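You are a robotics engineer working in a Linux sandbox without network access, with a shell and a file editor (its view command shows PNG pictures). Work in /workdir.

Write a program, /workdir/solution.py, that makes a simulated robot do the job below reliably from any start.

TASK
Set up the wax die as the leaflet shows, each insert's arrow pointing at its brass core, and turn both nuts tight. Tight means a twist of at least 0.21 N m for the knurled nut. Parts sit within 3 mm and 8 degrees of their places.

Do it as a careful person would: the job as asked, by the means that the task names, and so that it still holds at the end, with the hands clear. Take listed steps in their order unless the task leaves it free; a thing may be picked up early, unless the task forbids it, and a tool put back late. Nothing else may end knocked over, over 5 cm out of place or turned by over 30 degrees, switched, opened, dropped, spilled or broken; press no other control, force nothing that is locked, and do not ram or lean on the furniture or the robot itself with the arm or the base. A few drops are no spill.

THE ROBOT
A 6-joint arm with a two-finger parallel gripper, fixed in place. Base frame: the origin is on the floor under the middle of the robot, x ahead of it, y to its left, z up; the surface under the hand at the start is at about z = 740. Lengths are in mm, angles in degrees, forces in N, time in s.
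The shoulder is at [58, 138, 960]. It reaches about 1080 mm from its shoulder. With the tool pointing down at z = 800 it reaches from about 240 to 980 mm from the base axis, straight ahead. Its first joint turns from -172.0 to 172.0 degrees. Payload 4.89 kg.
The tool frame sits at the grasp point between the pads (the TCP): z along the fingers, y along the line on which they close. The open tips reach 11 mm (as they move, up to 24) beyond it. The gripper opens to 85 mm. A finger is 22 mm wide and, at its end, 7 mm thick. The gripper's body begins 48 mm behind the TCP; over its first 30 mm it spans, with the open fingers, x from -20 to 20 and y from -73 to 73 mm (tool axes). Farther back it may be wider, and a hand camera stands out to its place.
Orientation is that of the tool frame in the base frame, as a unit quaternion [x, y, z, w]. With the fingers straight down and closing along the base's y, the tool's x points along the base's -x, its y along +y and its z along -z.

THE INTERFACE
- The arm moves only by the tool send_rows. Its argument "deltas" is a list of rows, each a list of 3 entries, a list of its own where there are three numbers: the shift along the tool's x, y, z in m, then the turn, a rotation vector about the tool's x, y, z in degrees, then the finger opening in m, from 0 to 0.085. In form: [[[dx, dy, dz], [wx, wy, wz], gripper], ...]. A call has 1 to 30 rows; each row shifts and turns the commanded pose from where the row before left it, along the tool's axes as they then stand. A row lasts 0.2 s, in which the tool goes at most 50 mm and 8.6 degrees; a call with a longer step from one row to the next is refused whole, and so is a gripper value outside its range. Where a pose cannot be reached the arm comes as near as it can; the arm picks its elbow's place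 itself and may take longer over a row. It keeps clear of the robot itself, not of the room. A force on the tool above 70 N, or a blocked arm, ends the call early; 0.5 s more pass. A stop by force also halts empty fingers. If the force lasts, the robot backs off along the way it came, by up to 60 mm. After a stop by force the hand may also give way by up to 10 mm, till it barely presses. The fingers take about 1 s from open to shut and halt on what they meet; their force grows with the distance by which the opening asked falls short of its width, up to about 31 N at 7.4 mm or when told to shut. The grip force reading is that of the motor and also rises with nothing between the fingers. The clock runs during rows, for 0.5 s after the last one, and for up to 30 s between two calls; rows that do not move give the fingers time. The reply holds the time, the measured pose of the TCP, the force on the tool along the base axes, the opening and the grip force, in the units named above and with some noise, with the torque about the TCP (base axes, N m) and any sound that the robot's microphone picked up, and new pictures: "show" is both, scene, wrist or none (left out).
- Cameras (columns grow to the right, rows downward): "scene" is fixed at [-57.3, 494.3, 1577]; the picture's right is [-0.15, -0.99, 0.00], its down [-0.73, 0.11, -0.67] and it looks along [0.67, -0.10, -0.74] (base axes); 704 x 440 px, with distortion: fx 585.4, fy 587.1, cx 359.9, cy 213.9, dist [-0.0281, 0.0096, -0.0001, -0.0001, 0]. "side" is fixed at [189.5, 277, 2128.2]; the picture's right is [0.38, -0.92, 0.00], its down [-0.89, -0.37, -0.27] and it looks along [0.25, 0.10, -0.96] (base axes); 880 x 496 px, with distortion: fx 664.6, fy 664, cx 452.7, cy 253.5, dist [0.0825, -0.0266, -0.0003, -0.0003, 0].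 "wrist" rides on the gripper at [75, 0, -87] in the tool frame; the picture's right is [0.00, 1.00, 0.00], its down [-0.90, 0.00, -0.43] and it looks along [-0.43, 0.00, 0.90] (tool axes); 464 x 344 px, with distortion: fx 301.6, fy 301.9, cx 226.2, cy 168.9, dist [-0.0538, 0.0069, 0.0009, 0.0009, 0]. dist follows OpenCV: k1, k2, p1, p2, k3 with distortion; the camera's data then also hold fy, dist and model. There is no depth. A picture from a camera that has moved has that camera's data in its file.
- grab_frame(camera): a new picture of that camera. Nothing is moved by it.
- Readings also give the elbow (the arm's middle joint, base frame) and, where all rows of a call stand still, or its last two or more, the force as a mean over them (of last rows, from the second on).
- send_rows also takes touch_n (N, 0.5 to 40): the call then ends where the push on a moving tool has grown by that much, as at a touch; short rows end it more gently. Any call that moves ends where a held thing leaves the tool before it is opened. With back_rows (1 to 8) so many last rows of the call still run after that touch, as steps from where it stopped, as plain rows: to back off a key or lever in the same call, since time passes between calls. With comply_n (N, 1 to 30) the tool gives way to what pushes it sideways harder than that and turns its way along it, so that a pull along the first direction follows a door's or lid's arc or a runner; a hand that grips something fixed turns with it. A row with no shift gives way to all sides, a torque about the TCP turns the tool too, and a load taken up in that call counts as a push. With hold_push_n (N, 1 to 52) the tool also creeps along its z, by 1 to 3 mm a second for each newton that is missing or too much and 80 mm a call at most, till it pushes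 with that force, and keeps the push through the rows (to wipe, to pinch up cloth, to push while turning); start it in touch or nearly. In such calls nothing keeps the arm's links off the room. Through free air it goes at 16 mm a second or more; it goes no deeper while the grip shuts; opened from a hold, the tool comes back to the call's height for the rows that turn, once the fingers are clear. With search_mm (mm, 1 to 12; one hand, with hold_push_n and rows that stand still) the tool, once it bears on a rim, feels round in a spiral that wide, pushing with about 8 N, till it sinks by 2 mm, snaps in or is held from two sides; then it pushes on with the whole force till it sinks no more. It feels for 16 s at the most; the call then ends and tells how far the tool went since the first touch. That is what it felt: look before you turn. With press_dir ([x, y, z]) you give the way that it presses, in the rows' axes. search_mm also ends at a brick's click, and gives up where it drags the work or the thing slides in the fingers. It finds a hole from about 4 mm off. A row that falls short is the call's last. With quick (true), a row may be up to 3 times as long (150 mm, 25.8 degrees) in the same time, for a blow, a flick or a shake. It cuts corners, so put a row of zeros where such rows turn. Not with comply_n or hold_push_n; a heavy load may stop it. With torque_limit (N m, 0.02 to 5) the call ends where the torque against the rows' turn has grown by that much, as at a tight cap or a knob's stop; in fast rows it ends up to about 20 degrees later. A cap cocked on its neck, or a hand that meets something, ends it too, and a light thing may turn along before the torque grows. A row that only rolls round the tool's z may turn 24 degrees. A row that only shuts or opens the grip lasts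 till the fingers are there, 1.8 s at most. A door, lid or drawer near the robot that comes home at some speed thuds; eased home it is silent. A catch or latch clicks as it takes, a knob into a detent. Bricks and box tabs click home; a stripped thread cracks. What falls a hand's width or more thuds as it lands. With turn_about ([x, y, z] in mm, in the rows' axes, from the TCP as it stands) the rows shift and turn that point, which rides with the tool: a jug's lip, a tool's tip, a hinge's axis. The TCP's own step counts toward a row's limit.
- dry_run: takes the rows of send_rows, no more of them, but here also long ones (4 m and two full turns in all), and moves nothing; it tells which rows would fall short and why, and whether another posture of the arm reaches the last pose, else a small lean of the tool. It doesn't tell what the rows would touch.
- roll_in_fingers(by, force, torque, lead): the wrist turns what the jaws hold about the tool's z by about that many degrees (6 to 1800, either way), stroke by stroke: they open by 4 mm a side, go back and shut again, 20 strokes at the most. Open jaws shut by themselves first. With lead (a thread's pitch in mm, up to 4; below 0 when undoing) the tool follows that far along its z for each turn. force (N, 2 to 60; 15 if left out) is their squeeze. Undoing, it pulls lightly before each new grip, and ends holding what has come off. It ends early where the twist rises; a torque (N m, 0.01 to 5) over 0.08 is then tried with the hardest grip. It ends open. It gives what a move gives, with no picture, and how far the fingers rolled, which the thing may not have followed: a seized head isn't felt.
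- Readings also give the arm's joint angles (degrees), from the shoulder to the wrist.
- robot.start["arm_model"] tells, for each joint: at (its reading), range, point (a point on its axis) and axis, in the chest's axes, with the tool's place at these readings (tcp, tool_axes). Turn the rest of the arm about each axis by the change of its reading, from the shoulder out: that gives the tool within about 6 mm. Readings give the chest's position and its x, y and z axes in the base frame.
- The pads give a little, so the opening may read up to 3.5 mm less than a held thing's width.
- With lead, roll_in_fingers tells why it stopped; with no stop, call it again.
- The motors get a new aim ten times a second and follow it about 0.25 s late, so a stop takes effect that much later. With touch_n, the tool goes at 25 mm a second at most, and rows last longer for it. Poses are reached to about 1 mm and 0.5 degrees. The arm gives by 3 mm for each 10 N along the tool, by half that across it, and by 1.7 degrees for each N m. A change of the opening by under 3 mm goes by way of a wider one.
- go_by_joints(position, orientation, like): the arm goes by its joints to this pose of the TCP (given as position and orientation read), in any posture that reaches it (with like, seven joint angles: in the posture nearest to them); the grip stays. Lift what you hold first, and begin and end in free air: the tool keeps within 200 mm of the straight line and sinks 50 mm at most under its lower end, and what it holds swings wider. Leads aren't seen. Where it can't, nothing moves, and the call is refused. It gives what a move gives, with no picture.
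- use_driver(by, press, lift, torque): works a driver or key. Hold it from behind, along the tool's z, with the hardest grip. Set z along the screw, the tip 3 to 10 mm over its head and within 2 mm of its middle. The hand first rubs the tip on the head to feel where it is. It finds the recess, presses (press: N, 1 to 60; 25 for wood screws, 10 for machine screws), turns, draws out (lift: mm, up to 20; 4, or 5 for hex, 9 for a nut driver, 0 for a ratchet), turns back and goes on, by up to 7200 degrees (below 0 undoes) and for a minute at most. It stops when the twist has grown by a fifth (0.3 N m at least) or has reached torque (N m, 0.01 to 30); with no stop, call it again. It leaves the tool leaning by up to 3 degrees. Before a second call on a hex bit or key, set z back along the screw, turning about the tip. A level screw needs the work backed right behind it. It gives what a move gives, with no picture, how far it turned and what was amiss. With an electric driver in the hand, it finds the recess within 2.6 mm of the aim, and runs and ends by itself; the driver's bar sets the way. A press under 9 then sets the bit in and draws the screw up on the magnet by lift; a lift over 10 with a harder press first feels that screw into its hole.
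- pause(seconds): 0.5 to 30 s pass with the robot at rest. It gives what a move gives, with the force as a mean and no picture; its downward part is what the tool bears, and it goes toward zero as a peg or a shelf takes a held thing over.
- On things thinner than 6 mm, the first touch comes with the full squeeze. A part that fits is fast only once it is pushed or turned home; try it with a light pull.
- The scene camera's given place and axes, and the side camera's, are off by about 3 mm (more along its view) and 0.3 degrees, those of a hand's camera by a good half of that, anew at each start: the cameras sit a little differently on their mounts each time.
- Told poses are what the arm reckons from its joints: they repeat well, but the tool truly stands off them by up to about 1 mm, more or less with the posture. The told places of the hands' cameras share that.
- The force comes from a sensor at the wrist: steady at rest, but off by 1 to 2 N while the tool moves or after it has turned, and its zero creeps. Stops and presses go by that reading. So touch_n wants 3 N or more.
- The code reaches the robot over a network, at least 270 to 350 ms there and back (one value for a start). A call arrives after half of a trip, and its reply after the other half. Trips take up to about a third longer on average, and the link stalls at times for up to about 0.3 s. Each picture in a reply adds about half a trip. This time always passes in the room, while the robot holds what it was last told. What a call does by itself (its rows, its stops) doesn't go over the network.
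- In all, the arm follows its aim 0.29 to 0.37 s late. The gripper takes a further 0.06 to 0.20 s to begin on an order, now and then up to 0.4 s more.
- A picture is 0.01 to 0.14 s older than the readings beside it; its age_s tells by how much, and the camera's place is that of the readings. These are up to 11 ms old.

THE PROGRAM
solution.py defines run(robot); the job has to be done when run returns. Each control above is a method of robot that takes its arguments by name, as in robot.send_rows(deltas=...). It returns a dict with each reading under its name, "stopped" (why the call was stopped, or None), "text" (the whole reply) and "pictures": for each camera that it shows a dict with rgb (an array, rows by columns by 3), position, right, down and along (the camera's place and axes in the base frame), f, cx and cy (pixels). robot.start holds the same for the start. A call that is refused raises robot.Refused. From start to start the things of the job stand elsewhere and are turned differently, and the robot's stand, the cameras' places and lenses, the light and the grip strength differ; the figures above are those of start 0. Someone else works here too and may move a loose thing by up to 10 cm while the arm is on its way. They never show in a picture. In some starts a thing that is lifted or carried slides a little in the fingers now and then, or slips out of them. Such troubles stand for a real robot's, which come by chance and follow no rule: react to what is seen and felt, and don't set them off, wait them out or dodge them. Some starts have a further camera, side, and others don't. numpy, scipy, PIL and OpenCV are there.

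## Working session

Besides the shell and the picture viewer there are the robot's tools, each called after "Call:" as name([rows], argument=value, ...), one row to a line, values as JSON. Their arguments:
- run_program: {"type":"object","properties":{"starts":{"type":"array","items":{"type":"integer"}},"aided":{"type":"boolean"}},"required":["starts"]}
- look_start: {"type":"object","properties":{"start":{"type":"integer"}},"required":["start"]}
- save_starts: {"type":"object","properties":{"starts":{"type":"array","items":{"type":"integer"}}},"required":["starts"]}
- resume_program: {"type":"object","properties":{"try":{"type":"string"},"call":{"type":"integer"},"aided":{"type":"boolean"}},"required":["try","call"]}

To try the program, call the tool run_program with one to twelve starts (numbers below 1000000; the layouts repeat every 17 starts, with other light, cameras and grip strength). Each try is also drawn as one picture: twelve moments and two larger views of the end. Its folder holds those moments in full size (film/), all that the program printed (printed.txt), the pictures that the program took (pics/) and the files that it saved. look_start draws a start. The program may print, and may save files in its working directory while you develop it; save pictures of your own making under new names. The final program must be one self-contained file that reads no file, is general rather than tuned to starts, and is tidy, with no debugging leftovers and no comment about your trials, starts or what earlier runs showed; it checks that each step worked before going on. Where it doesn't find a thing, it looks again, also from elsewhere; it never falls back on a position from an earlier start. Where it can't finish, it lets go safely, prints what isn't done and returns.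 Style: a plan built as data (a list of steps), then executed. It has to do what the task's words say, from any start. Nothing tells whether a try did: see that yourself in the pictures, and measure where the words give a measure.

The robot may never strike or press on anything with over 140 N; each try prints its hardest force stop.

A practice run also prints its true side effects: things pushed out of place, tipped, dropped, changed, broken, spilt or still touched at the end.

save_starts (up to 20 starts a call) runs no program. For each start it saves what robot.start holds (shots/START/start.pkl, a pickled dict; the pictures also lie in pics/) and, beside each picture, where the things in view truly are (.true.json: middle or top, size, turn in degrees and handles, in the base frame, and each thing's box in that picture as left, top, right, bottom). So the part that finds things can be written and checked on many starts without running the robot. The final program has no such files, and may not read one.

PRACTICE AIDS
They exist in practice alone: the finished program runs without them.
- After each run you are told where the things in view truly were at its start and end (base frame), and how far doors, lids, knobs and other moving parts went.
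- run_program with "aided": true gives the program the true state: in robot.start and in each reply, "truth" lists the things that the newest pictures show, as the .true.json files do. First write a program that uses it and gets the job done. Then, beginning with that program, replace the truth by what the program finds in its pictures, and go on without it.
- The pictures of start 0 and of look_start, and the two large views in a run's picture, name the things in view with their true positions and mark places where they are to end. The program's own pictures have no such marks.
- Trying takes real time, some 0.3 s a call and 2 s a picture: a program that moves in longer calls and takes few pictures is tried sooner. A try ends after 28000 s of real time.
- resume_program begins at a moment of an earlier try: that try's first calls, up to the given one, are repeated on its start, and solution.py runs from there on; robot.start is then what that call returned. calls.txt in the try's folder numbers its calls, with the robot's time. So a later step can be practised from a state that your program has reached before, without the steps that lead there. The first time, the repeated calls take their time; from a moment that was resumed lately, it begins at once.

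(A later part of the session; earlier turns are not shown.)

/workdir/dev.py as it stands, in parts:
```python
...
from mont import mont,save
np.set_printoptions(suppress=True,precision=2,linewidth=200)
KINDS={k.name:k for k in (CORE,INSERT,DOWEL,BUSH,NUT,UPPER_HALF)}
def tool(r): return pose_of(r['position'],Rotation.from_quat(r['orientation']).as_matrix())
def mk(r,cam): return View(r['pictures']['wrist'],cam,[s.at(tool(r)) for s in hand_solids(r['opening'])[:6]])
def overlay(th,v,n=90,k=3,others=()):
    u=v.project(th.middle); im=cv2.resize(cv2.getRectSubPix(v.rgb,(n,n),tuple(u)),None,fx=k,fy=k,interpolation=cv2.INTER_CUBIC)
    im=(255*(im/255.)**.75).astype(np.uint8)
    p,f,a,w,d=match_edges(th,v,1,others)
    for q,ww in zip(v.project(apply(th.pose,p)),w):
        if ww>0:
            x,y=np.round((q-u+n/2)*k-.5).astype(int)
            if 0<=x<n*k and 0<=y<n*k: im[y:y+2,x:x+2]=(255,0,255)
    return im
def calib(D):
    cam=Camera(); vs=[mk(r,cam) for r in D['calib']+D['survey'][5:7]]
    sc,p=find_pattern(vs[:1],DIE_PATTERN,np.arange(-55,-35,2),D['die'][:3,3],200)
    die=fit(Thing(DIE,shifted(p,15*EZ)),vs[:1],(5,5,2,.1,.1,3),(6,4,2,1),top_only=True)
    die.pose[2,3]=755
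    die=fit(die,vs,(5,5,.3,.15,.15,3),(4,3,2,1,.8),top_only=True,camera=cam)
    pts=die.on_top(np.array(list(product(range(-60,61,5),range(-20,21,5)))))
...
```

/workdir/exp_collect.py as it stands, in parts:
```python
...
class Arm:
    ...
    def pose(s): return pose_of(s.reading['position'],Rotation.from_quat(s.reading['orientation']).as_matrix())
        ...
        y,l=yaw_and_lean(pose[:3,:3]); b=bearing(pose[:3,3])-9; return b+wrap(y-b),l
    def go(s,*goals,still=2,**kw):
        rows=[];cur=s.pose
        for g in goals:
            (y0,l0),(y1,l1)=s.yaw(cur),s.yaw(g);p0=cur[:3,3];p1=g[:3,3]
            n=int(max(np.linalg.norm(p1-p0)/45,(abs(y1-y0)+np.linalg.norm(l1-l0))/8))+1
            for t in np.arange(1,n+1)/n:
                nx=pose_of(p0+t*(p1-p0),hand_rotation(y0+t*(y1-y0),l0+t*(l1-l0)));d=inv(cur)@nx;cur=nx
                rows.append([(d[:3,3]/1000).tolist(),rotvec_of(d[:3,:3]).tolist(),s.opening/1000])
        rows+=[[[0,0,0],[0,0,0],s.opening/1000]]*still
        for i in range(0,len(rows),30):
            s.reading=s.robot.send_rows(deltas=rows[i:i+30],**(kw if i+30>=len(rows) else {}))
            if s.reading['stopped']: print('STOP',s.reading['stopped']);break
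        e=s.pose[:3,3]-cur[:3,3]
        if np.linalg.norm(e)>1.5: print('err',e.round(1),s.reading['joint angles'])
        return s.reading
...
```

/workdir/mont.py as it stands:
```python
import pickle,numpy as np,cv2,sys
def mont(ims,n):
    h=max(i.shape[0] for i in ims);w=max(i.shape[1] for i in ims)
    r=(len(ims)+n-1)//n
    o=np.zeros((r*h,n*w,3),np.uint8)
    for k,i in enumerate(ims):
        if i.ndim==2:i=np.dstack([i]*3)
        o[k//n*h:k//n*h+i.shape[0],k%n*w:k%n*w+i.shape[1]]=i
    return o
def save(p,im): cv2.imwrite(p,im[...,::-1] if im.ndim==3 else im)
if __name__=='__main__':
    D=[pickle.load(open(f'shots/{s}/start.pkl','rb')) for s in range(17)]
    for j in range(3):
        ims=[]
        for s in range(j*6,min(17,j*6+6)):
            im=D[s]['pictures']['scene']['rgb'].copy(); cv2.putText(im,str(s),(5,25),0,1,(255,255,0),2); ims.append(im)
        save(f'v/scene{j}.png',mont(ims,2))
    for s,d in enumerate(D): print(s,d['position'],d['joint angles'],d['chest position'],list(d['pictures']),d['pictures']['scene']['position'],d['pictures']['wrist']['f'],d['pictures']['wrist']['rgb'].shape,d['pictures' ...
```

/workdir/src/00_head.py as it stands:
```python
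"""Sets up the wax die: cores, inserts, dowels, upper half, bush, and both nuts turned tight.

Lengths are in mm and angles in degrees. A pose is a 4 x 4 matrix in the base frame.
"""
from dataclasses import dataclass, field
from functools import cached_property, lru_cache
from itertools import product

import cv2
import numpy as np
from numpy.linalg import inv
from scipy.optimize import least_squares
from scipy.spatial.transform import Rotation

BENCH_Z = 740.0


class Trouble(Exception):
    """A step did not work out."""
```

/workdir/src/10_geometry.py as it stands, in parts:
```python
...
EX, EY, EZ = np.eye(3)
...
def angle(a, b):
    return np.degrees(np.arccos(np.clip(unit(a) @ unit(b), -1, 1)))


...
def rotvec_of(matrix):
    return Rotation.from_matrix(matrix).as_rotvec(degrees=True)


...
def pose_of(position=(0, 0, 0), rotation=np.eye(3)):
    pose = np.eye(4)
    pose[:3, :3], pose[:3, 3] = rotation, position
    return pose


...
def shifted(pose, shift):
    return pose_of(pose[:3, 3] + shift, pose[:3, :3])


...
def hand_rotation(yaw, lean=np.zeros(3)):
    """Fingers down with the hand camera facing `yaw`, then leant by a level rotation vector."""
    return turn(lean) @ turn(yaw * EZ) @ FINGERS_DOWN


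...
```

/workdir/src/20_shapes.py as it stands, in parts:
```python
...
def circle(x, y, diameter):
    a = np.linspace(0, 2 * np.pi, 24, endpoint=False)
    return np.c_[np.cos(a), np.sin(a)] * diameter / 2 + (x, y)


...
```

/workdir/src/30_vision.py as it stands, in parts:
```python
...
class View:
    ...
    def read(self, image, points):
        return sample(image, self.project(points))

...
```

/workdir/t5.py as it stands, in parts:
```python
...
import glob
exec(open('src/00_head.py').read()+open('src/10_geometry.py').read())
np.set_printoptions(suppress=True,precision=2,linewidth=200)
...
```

View /workdir/v/a.png

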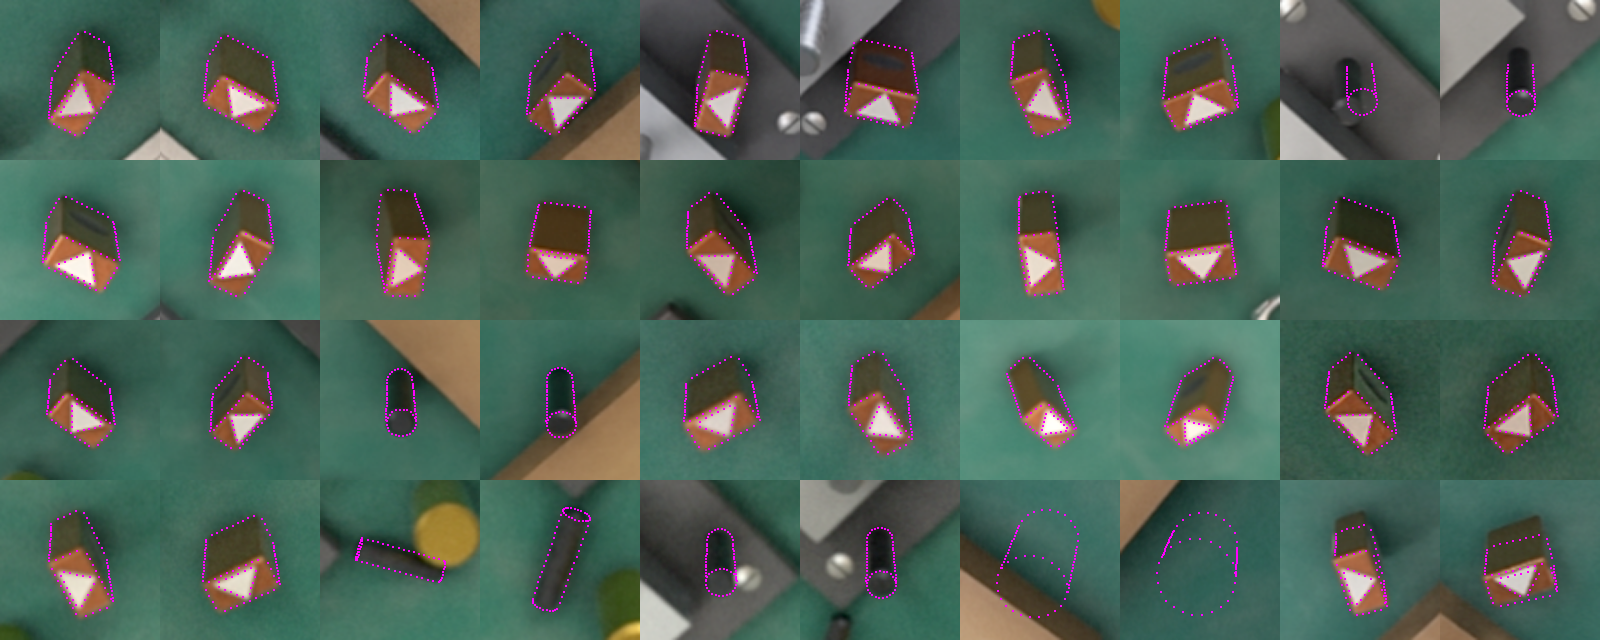

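```bash
cd /workdir; python3 - <<'E'
s=open('exp_collect.py').read()
s=s[:s.index('COARSE=')]+'''
np.set_printoptions(suppress=True,precision=2)
def run(robot):
    arm=Arm(robot)
    def err(P,tag): print(tag,arm.pose[:3,3]-P[:3,3],rotvec_of(arm.pose[:3,:3]@P[:3,:3].T),arm.reading.get('mean force'),arm.reading['opening'],arm.reading['finger_force'],arm.reading['time'])
    for P in [pose_of((620,390,860),hand_rotation(45)),pose_of((850,100,860),hand_rotation(-30)),pose_of((680,200,800),hand_rotation(100))]:
        for i in range(4): arm.go(P,still=2); err(P,i)
        arm.reading=robot.pause(seconds=2);err(P,'pause')
        P=shifted(P,[.3,-.2,0]);arm.go(P);err(P,'small')
        P=shifted(P,[0,0,-15]);arm.go(P);err(P,'down')
    for g in (12,60):
        arm.opening=g; P=pose_of((680,200,772),hand_rotation(100)); arm.go(P,still=6);err(P,'above')
        arm.reading=robot.send_rows(deltas=[[[0,0,.001],[0,0,0],g/1000]]*20,touch_n=4); print(arm.reading['text']); err(P,'touch');print(repr(arm.reading['stopped']))
        arm.reading=robot.pause(seconds=1);err(P,'pause')
        for i in range(4):
            arm.reading=robot.send_rows(deltas=[[[0,0,-.0007*(i>0)],[0,0,0],g/1000]]+[[[0,0,0],[0,0,0],g/1000]]*3); err(P,'up')
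    arm.go(shifted(P,100*EZ))
    r=robot.grab_frame(camera='wrist'); print(r.keys(),r['text'])
    print(robot.dry_run(deltas=[[[0,-.6,0],[0,0,0],.05]]))
'''
open('solution.py','w').write(open('src/00_head.py').read()+open('src/10_geometry.py').read()+s)
E
python3 -c "
import pickle
D=pickle.load(open('data/8.pkl','rb'))
for r in [D['start']]+D['survey']+D['calib'][:1]: print(r['time'],r['position'],[t['centre'] for t in r['truth'] if 'core' in t['name']])"
```

```text
0.0 [548.3, 114.9, 1025.0] [[595.0, 628.0, 757.0], [690.0, 540.0, 763.0]]
3.0 [853.7, -118.0, 984.3] [[595.0, 628.0, 757.0], [690.0, 540.0, 763.0]]
5.7 [697.3, 69.5, 990.8] [[595.0, 628.0, 757.0], [690.0, 540.0, 763.0]]
8.3 [507.0, 261.5, 989.7] [[595.0, 628.0, 757.0], [690.0, 540.0, 763.0]]
11.0 [315.8, 451.4, 989.3] [[595.0, 628.0, 757.0], [690.0, 540.0, 763.0]]
13.6 [492.0, 627.7, 989.1] [[595.0, 628.0, 757.0], [690.0, 540.0, 763.0]]
17.1 [684.0, 437.4, 989.2] [[595.0, 628.0, 757.0], [690.0, 540.0, 763.0]]
19.9 [841.2, 236.4, 984.0] [[595.0, 628.0, 757.0], [690.0, 540.0, 763.0]]
22.8 [966.3, 48.8, 958.6] [[595.0, 628.0, 757.0], [690.0, 540.0, 763.0]]
25.9 [760.5, 316.8, 929.8] [[595.0, 628.0, 757.0], [690.0, 540.0, 763.0]]
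```

Call:
run_program(starts=[0], aided=true)

```text
start 0: the program ran to its end; ended at 77 s after 38 calls; force stops 0; side effects: none; picture: runs/007_start0/film.png
truly, at the start (base frame, mm): ring core middle [504.0, 722.0, 757.0], turned -146.0 degrees; guide dowel middle [553.0, 219.0, 756.0], turned -144.0 degrees; head insert middle [438.0, 652.0, 756.0], turned 176.0 degrees; ring core middle [481.0, 690.0, 757.0], turned -31.0 degrees; guide dowel middle [610.0, 270.0, 756.0], turned -115.0 degrees; head insert middle [648.0, 512.0, 756.0], turned 101.0 degrees; upper die half middle [461.0, 334.0, 748.0], turned -34.0 degrees; nozzle bush middle [586.0, 522.0, 752.0], turned -120.0 degrees; knurled nut middle [571.0, 148.0, 748.0], turned 65.0 degrees; knurled nut middle [794.0, 136.0, 748.0], turned 61.0 degrees
truly, at the end (base frame, mm): ring core middle [504.0, 722.0, 757.0], turned -146.0 degrees; guide dowel middle [553.0, 219.0, 756.0], turned -144.0 degrees; head insert middle [438.0, 652.0, 756.0], turned 176.0 degrees; ring core middle [481.0, 690.0, 757.0], turned -31.0 degrees; guide dowel middle [610.0, 270.0, 756.0], turned -115.0 degrees; head insert middle [648.0, 512.0, 756.0], turned 101.0 degrees; upper die half middle [461.0, 334.0, 748.0], turned -34.0 degrees; nozzle bush middle [586.0, 522.0, 752.0], turned -120.0 degrees; knurled nut middle [571.0, 148.0, 748.0], turned 65.0 degrees; knurled nut middle [794.0, 136.0, 748.0], turned 61.0 degrees; leaflet middle [803.0, 591.0, 873.0], turned -46.0 degrees; parts block middle [481.0, 559.0, 749.0], turned -45.0 degrees
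0.41  0.05  0.23] [0.22, -0.81, 1.52] 60.5 0.1 66.8
up [ -0.1  -0.8 -12.8] [-0.41  0.05  0.23] [0.19, -0.77, 1.41] 60.5 0.1 68.5
up [ -0.1  -0.8 -12.8] [-0.41  0.05  0.23] [0.08, -0.79, 1.18] 60.5 0.0 70.4
up [ -0.2  -0.6 -11.6] [-0.41  0.05  0.23] [0.17, -0.34, 0.91] 60.5 0.0 72.2
up [ -0.1  -0.8 -10.8] [-0.41  0.05  0.23] [0.33, -0.43, 0.89] 60.5 0.1 74.0
dict_keys(['stopped', 'text', 'taken', 'truth', 'pictures']) taken
{'stopped': None, 'text': 'would fall short: row 1 (row 1: joint 3 at its end (1 is at the shoulder); short by 336.0 mm and 0.0 degrees; no clear posture reaches the last pose from here)', 'would fall short': 'row 1 (row 1: joint 3 at its end (1 is at the shoulder); short by 336.0 mm and 0.0 degrees; no clear posture reaches the last pose from here)', 'truth': [{'name': 'ring core', 'centre': [504.0, 722.0, 757.0], 'size': [20.0, 20.0, 34.0], 'yaw': -146.0, 'tilt': 0, 'foot_top_z': [740.0, 774.0]}, {'name': 'guide dowel', 'centre': [553.0, 219.0, 756.0], 'size': [8.0, 8.0, 32.0], 'yaw': -144.0, 'tilt': 0, 'foot_top_z': [740.0, 772.0]}, {'name': 'head insert', 'centre': [438.0, 652.0, 756.0], 'size': [18.0, 10.0, 32.0], 'yaw': 176.0, 'tilt': 0, 'foot_top_z': [740.0, 772.0]}, {'name': 'ring core', 'centre': [481.0, 690.0, 757.0], 'size': [20.0, 20.0, 34.0], 'yaw': -31.0, 'tilt': 0, 'foot_top_z': [740.0, 774.0]}, {'name': 'guide dowel', 'centre': [610.0, 270.0, 756.0], 'size': [8.0, 8.0, 32.0], 'yaw': -115.0, 'tilt': 0, 'foot_top_z': [740.0, 772.0]}, {'name': 'head insert', 'centre': [648.0, 512.0, 756.0], 'size': [18.0, 10.0, 32.0], 'yaw': 101.0, 'tilt': 0, 'foot_top_z': [740.0, 772.0]}, {'name': 'upper die half', 'centre': [461.0, 334.0, 748.0], 'size': [164.0, 54.0, 16.0], 'yaw': -34.0, 'tilt': 0, 'foot_top_z': [740.0, 756.0]}, {'name': 'nozzle bush',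 'centre': [586.0, 522.0, 752.0], 'size': [22.0, 22.0, 24.0], 'yaw': -120.0, 'tilt': 0, 'foot_top_z': [740.0, 764.0]}, {'name': 'knurled nut', 'centre': [571.0, 148.0, 748.0], 'size': [28.0, 28.0, 16.0], 'yaw': 65.0, 'tilt': 0, 'foot_top_z': [740.0, 756.0]}, {'name': 'knurled nut', 'centre': [794.0, 136.0, 748.0], 'size': [28.0, 28.0, 16.0], 'yaw': 61.0, 'tilt': 0, 'foot_top_z': [740.0, 756.0]}, {'name': 'leaflet', 'centre': [803.0, 591.0, 873.0], 'size': [420.0, 193.0, 265.0], 'yaw': -46.0, 'tilt': 0, 'foot_top_z': [740.0, 1005.0]}, {'name': 'parts block', 'centre': [481.0, 559.0, 749.0], 'size': [104.0, 210.0, 18.0], 'yaw': -45.0, 'tilt': 0, 'foot_top_z': [740.0, 758.0]}], 'pictures': {}}
```

```bash
cd /workdir; head -48 runs/007_start0/printed.txt | grep -v "chest\|elbow\|joint"
```

```text
0 [-0.5  0.6  0.2] [-0.06 -0.15 -0.08] [1.39, 0.78, 0.72] 85.3 0.0 2.9
1 [ 0.6 -0.6  0.2] [-0.06 -0.15 -0.08] [0.33, 0.19, 1.15] 85.3 0.0 4.4
2 [-0.2  0.5  0.3] [0.08 0.41 0.39] [0.33, 0.97, 0.94] 85.3 0.1 6.1
3 [ 0.4 -0.7  0.4] [ 0.04 -0.11 -0.23] [-0.07, 1.55, 0.73] 85.3 0.1 7.7
pause [ 0.4 -0.7  0.4] [ 0.04 -0.11 -0.23] [-0.31, 1.49, 0.7] 85.3 0.0 10.6
small [ 0.4  0.7 -0.8] [-0.06 -0.15 -0.08] [1.04, 0.48, 0.75] 85.3 0.1 12.2
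down [-0.9 -0.3  0.2] [-0.06 -0.15 -0.08] [0.5, 0.7, 0.6] 85.3 0.0 13.8
err [ 1.2  0.2 -1.7] [-2.5, 48.9, 0.0, 61.8, 110.5, 89.9, 27.2]
0 [ 1.2  0.2 -1.7] [0.06 0.22 0.34] [0.32, -0.5, -0.03] 85.3 0.1 17.2
1 [ 0.   0.6 -0.6] [ 0.06  0.22 -0.13] [-0.06, -0.64, -0.19] 85.3 0.0 18.8
2 [-0.3 -0.5  0.6] [ 0.05 -0.25 -0.27] [0.22, -0.48, 0.03] 85.3 0.1 20.4
3 [1.1 0.6 0.7] [0.06 0.22 0.34] [0.23, -0.46, -0.05] 85.3 0.0 22.1
pause [1.1 0.5 0.7] [0.06 0.22 0.34] [0.4, -0.44, -0.27] 85.3 0.1 24.9
small [-0.4 -0.3 -0.5] [ 0.05 -0.25 -0.27] [0.34, 0.16, 0.17] 85.3 0.1 26.5
down [-0.5 -0.1 -0.3] [-0.3   0.2   0.34] [0.58, -0.03, 0.37] 85.3 0.0 28.1
0 [0.7 0.6 0.1] [ 0.09 -0.07 -0.18] [1.27, 0.99, 1.17] 85.3 0.0 33.0
1 [-0.3 -0.4  0.3] [ 0.09 -0.07 -0.18] [1.17, 1.45, 0.97] 85.3 0.1 34.5
2 [-0.5  0.6  0.2] [ 0.09 -0.07  0.39] [0.75, 0.7, 1.13] 85.3 0.2 36.2
3 [ 0.3 -0.4  0.2] [ 0.09 -0.07 -0.18] [0.66, 1.12, 1.56] 85.3 0.1 37.9
pause [ 0.3 -0.4  0.2] [ 0.09 -0.07 -0.1 ] [0.87, 1.54, 1.64] 85.3 0.1 40.8
small [ 0.  -0.2  0.2] [ 0.09 -0.07 -0.1 ] [0.84, 1.5, 1.68] 85.3 0.0 42.4
down [ 0.3  0.3 -0.2] [-0.28  0.38 -0.1 ] [0.8, 1.67, 1.45] 85.3 0.2 44.0
above [ 0.1  0.3 -0.5] [0.16 0.01 0.23] [1.09, 1.64, 1.35] 12.2 0.1 46.4
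time: 49.2
position: [680.0, 200.2, 764.7]
orientation: [0.767, -0.641, -0.001, -0.001]
ft_force: [-0.6, -0.4, 0.5]
ft_torque: [0.05, -0.07, 0.01]
opening: 12.2
finger_force: 0.1
stopped in row 10: the force on the tool changed by as much as was asked; the commanded pose now lies on the row's line, as far along as the tool got
touch [ 0.   0.2 -7.3] [0.16 0.01 0.23] None 12.2 0.1 49.2
"stopped in row 10: the force on the tool changed by as much as was asked; the commanded pose now lies on the row's line, as far along as the tool got"
pause [ 0.1  0.2 -7.3] [0.16 0.01 0.23] [-0.26, -0.21, 0.13] 12.2 0.1 51.1
up [ 0.1  0.2 -7.3] [0.16 0.01 0.23] [-0.22, -0.18, 0.15] 12.2 0.0 53.0
up [ 0.1  0.2 -7.3] [0.16 0.01 0.23] [0.02, -0.22, 0.22] 12.2 0.0 54.8
up [ 0.2  0.3 -6.5] [0.16 0.01 0.23] [-0.14, 0.16, 0.32] 12.2 0.0 56.5
up [ 0.2  0.3 -5.3] [ 0.25 -0.06  0.23] [-0.13, 0.01, -0.54] 12.2 0.1 58.4
above [ 0.  -0.7  0. ] [-0.41  0.05  0.23] [-0.99, -0.26, -0.64] 60.5 0.1 60.8
time: 64.9
position: [679.8, 199.1, 759.2]
orientation: [0.767, -0.641, 0.002, 0.003]
ft_force: [0.1, -0.5, 1.3]
```

```bash
cd /workdir; python3 - <<'E'
s=open('exp_collect.py').read()
s=s[:s.index('COARSE=')].replace("rows=[];cur=s.pose","rows=[];cur=s.aim").replace("e=s.pose[:3,3]-cur[:3,3]","s.aim=cur;e=0").replace("still=2,**kw","still=2,pace=45,**kw").replace("/45,","/pace,")+'''
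np.set_printoptions(suppress=True,precision=2,linewidth=200)
def run(robot):
    arm=Arm(robot); arm.aim=arm.pose; L={}
    def rec(tag): L.setdefault(tag,[]).append(np.r_[arm.aim[:3,3]-P[:3,3],arm.pose[:3,3]-P[:3,3],rotvec_of(arm.pose[:3,:3]@P[:3,:3].T)])
    P=pose_of((620,390,860),hand_rotation(45))
    arm.go(P);rec('x')
    for tag,ax in (('x',np.array([.82,.57,0])),('y',np.array([-.57,.82,0]))):
        for d in list(range(1,16))+list(range(14,-1,-1)):
            arm.go(shifted(P,ax*d*.15),still=1);rec(tag)
    rng=np.random.default_rng(0)
    for pace in (45,3,.7):
        for i in range(8):
            arm.go(shifted(P,rng.normal(size=3)*25+[0,0,40]),shifted(P,15*EZ),still=0)
            arm.go(P,pace=pace,still=1);rec(f'p{pace}')
    for i in range(30):
        arm.go(shifted(P,-i*.7*EZ),still=0);rec('z')
    pickle.dump(L,open('L.pkl','wb'))
'''
open('solution.py','w').write(open('src/00_head.py').read()+open('src/10_geometry.py').read()+s)
E
```

```text
(no output)
```

Call:
run_program(starts=[0], aided=true)

```text
start 0: the program ran to its end; ended at 241 s after 139 calls; force stops 0; side effects: none; picture: runs/008_start0/film.png
truly, at the start (base frame, mm): ring core middle [504.0, 722.0, 757.0], turned -146.0 degrees; guide dowel middle [553.0, 219.0, 756.0], turned -144.0 degrees; head insert middle [438.0, 652.0, 756.0], turned 176.0 degrees; ring core middle [481.0, 690.0, 757.0], turned -31.0 degrees; guide dowel middle [610.0, 270.0, 756.0], turned -115.0 degrees; head insert middle [648.0, 512.0, 756.0], turned 101.0 degrees; upper die half middle [461.0, 334.0, 748.0], turned -34.0 degrees; nozzle bush middle [586.0, 522.0, 752.0], turned -120.0 degrees; knurled nut middle [571.0, 148.0, 748.0], turned 65.0 degrees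; knurled nut middle [794.0, 136.0, 748.0], turned 61.0 degrees
truly, at the end (base frame, mm): ring core middle [504.0, 722.0, 757.0], turned -146.0 degrees; guide dowel middle [553.0, 219.0, 756.0], turned -144.0 degrees; head insert middle [438.0, 652.0, 756.0], turned 176.0 degrees; ring core middle [481.0, 690.0, 757.0], turned -31.0 degrees; guide dowel middle [610.0, 270.0, 756.0], turned -115.0 degrees; head insert middle [648.0, 512.0, 756.0], turned 101.0 degrees; upper die half middle [461.0, 334.0, 748.0], turned -34.0 degrees; nozzle bush middle [586.0, 522.0, 752.0], turned -120.0 degrees; knurled nut middle [571.0, 148.0, 748.0], turned 65.0 degrees; knurled nut middle [794.0, 136.0, 748.0], turned 61.0 degrees; parts block middle [481.0, 559.0, 749.0], turned -45.0 degrees; leaflet middle [803.0, 591.0, 873.0], turned -46.0 degrees; cast signet ring middle [335.0, 651.0, 743.0], turned 14.0 degrees; cast oval ring middle [376.0, 691.0, 746.0], turned -123.0 degrees; cast ribbed ring middle [292.0, 608.0, 744.0], turned -132.0 degrees; cast signet ring middle [416.0, 740.0, 743.0], turned 133.0 degrees
```

```bash
cd /workdir; python3 -c "import matplotlib" ; cat > plot.py <<'E'
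import numpy as np,cv2
from mont import *
def plot(ys,title,w=480,h=260,cols=[(255,0,0),(0,160,0),(0,0,255),(0,0,0),(200,0,200),(0,170,170)]):
    ys=np.array(ys,float);im=np.full((h,w,3),255,np.uint8);lo,hi=ys.min()-.05,ys.max()+.05
    Y=lambda y:int(h-10-(y-lo)/(hi-lo)*(h-30))
    st=[s for s in(.01,.02,.05,.1,.2,.5,1,2,5,10,20,50,100) if (hi-lo)/s<9][0]
    for g in np.arange(np.ceil(lo/st),hi/st)*st: cv2.line(im,(30,Y(g)),(w,Y(g)),(220,220,220));cv2.putText(im,f'{g:.2g}',(0,Y(g)+3),0,.35,(0,0,0))
    for k in range(ys.shape[1]):
        p=np.array([(35+i*(w-45)//max(1,len(ys)-1),Y(y)) for i,y in enumerate(ys[:,k])],np.int32);cv2.polylines(im,[p],0,cols[k],1,cv2.LINE_AA)
        for q in p: cv2.circle(im,tuple(int(a) for a in q),2,cols[k],-1)
    cv2.putText(im,title,(40,14),0,.5,(0,0,0));return im
E
python3 -c "
from plot import *
L=pickle.load(open('runs/008_start0/L.pkl','rb'));B=np.array([[.82,.57,0],[-.57,.82,0],[0,0,1]]).T
a=[];b=[]
for k,v in L.items():
    v=np.array(v); c=v[:,:3]@B; m=v[:,3:6]@B
    a.append(plot(np.c_[m,c.sum(1)] if k in 'xy' else m-c,k+' pos (rad,tan,z)'));b.append(plot(v[:,6:]@B,k+' rot',h=260))
save('v/a.png',mont(a[:3]+b[:3]+a[3:]+b[3:],3))"
```

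```text
Traceback (most recent call last):
  File "<string>", line 1, in <module>
    import matplotlib
ModuleNotFoundError: No module named 'matplotlib'
```

View /workdir/v/a.png

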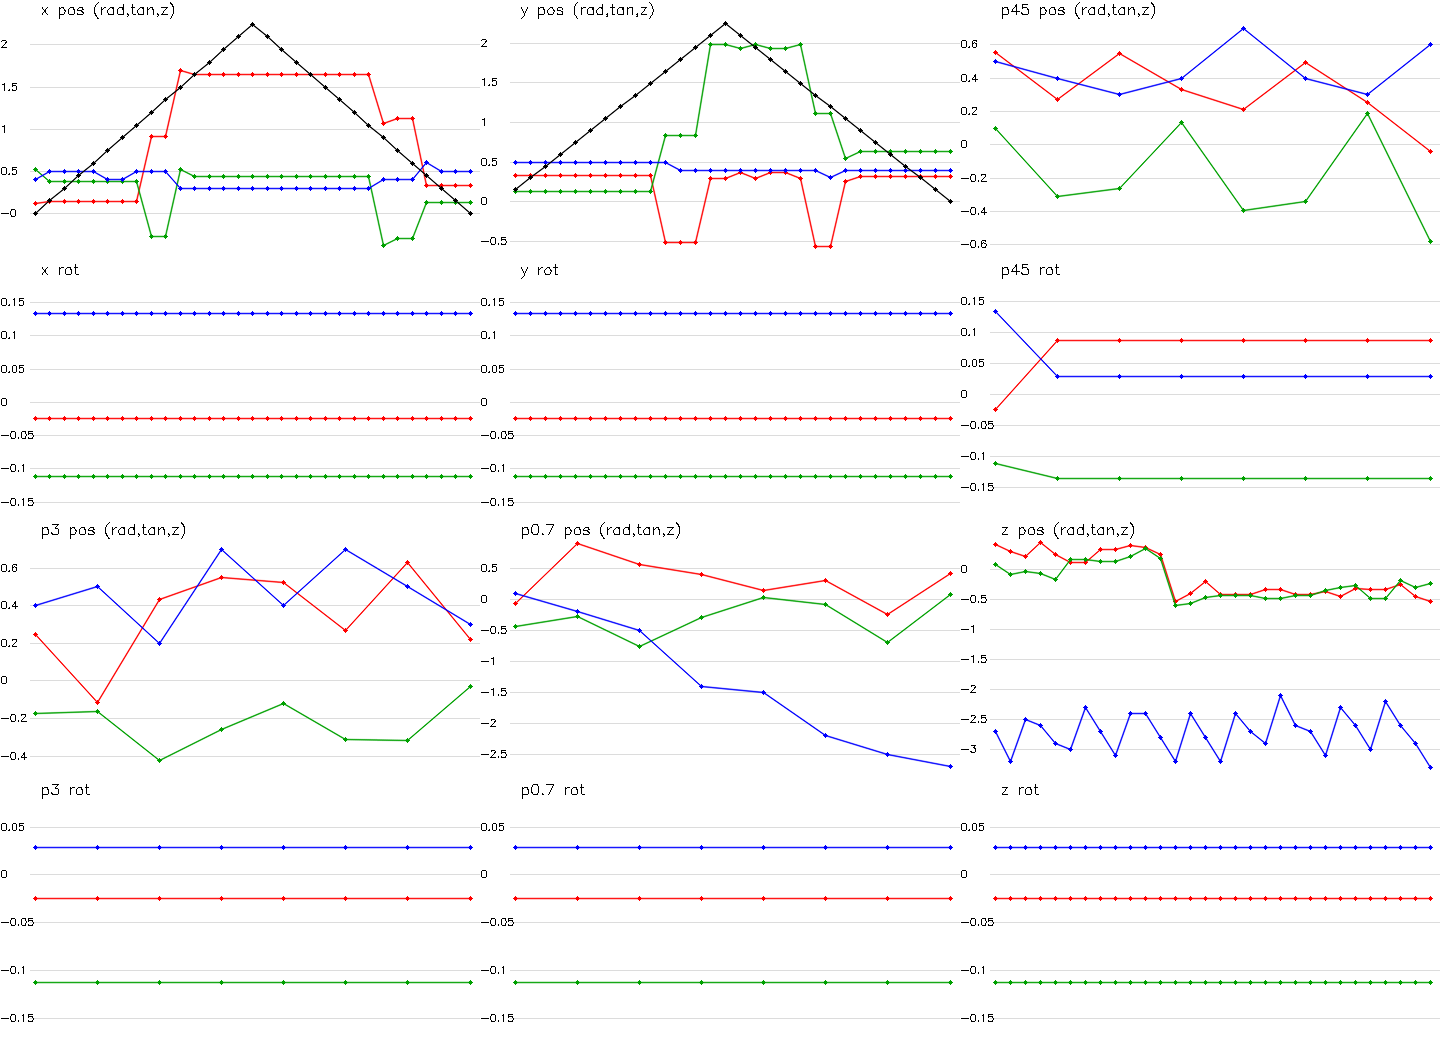

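```bash
cd /workdir; python3 -c "
from dev import *
L=pickle.load(open('runs/008_start0/L.pkl','rb'))
for k in ['x','y','z']:
    v=np.array(L[k]); print(k)
    for j in (3,4,5): print(' '.join(f'{a:.1f}' for a in v[:,j]))
for k in ['p45','p3']: print(k,np.array(L[k])[:,3:6].T)
for s in (7,18,27):
  D=pickle.load(open(f'data/{s}.pkl','rb')); R=D['survey']+D['calib']+[r for t,V in D['parts'] for r in V]
  P=np.array([r['position'] for r in R]); z=np.exp(2j*np.pi*P).mean(0); print(s,abs(z),np.angle(z)/2/np.pi,D['start']['position'],np.array([r['position'] for r in D['calib']]).T)
"
```

```text
x
-0.2 -0.1 -0.1 -0.1 -0.1 -0.1 -0.1 -0.1 0.9 0.9 1.1 1.1 1.1 1.1 1.1 1.1 1.1 1.1 1.1 1.1 1.1 1.1 1.1 1.1 1.1 1.1 1.1 0.2 0.2 0.2 0.2
0.5 0.4 0.4 0.4 0.4 0.4 0.4 0.4 0.3 0.3 1.4 1.3 1.3 1.3 1.3 1.3 1.3 1.3 1.3 1.3 1.3 1.3 1.3 1.3 0.3 0.4 0.4 0.3 0.3 0.3 0.3
0.4 0.5 0.5 0.5 0.5 0.4 0.4 0.5 0.5 0.5 0.3 0.3 0.3 0.3 0.3 0.3 0.3 0.3 0.3 0.3 0.3 0.3 0.3 0.3 0.4 0.4 0.4 0.6 0.5 0.5 0.5
y
0.2 0.2 0.2 0.2 0.2 0.2 0.2 0.2 0.2 0.2 -0.9 -0.9 -0.9 -0.9 -0.9 -0.8 -0.9 -0.8 -0.8 -0.9 -1.1 -1.1 -0.1 -0.1 -0.1 -0.1 -0.1 -0.1 -0.1 -0.1
0.3 0.3 0.3 0.3 0.3 0.3 0.3 0.3 0.3 0.3 0.4 0.4 0.4 1.8 1.8 1.8 1.8 1.8 1.8 1.8 0.6 0.6 0.6 0.7 0.7 0.7 0.7 0.7 0.7 0.7
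0.5 0.5 0.5 0.5 0.5 0.5 0.5 0.5 0.5 0.5 0.5 0.4 0.4 0.4 0.4 0.4 0.4 0.4 0.4 0.4 0.4 0.3 0.4 0.4 0.4 0.4 0.4 0.4 0.4 0.4
z
0.3 0.3 0.2 0.4 0.3 0.0 0.0 0.2 0.2 0.2 0.1 0.1 -0.1 0.0 0.1 -0.1 -0.1 -0.1 0.0 0.0 -0.1 -0.1 -0.1 -0.2 -0.1 0.0 0.0 -0.1 -0.2 -0.3
0.3 0.1 0.1 0.2 0.0 0.2 0.2 0.3 0.3 0.4 0.5 0.3 -0.8 -0.7 -0.5 -0.6 -0.6 -0.6 -0.6 -0.6 -0.6 -0.6 -0.5 -0.5 -0.4 -0.6 -0.6 -0.3 -0.5 -0.5
-2.7 -3.9 -3.9 -4.7 -5.7 -6.5 -6.5 -7.6 -8.7 -8.7 -9.4 -10.5 -11.6 -11.5 -12.6 -13.7 -13.6 -14.6 -15.5 -15.4 -16.6 -17.4 -18.5 -18.4 -19.4 -20.5 -20.4 -21.5 -22.5 -23.6
p45 [[ 0.4  0.4  0.6  0.2  0.4  0.6  0.1  0.3]
 [ 0.4 -0.1  0.1  0.3 -0.2  0.   0.3 -0.5]
 [ 0.5  0.4  0.3  0.4  0.7  0.4  0.3  0.6]]
p3 [[ 0.3  0.   0.6  0.6  0.5  0.4  0.7  0.2]
 [ 0.  -0.2 -0.1  0.1  0.2 -0.1  0.1  0.1]
 [ 0.4  0.5  0.2  0.7  0.4  0.7  0.5  0.3]]
7 [0.12 0.06 0.07] [-0.01 -0.45 -0.07] [375.9, 390.3, 1085.4] [[623.4 624.  623.9 624.  624.  623.9 624.1]
 [395.5 395.8 396.9 395.4 395.4 397.  395. ]
 [928.5 929.2 850.2 849.7 849.7 850.  930.5]]
18 [0.13 0.09 0.06] [-0.14 -0.1   0.34] [230.2, 416.8, 1069.9] [[620.8 620.3 619.6 619.6 619.6 620.  620.3]
 [324.1 324.4 324.2 324.3 324.4 323.4 324.7]
 [930.2 929.8 850.2 850.4 850.4 850.6 929.4]]
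27 [0.12 0.13 0.09] [ 0.32  0.36 -0.37] [245.4, 434.8, 1008.7] [[795.6 796.1 796.3 796.2 796.2 796.9 795.5]
 [352.6 351.5 351.5 351.5 351.6 352.1 351.7]
 [929.3 930.9 849.8 849.4 850.2 850.1 930.5]]
```

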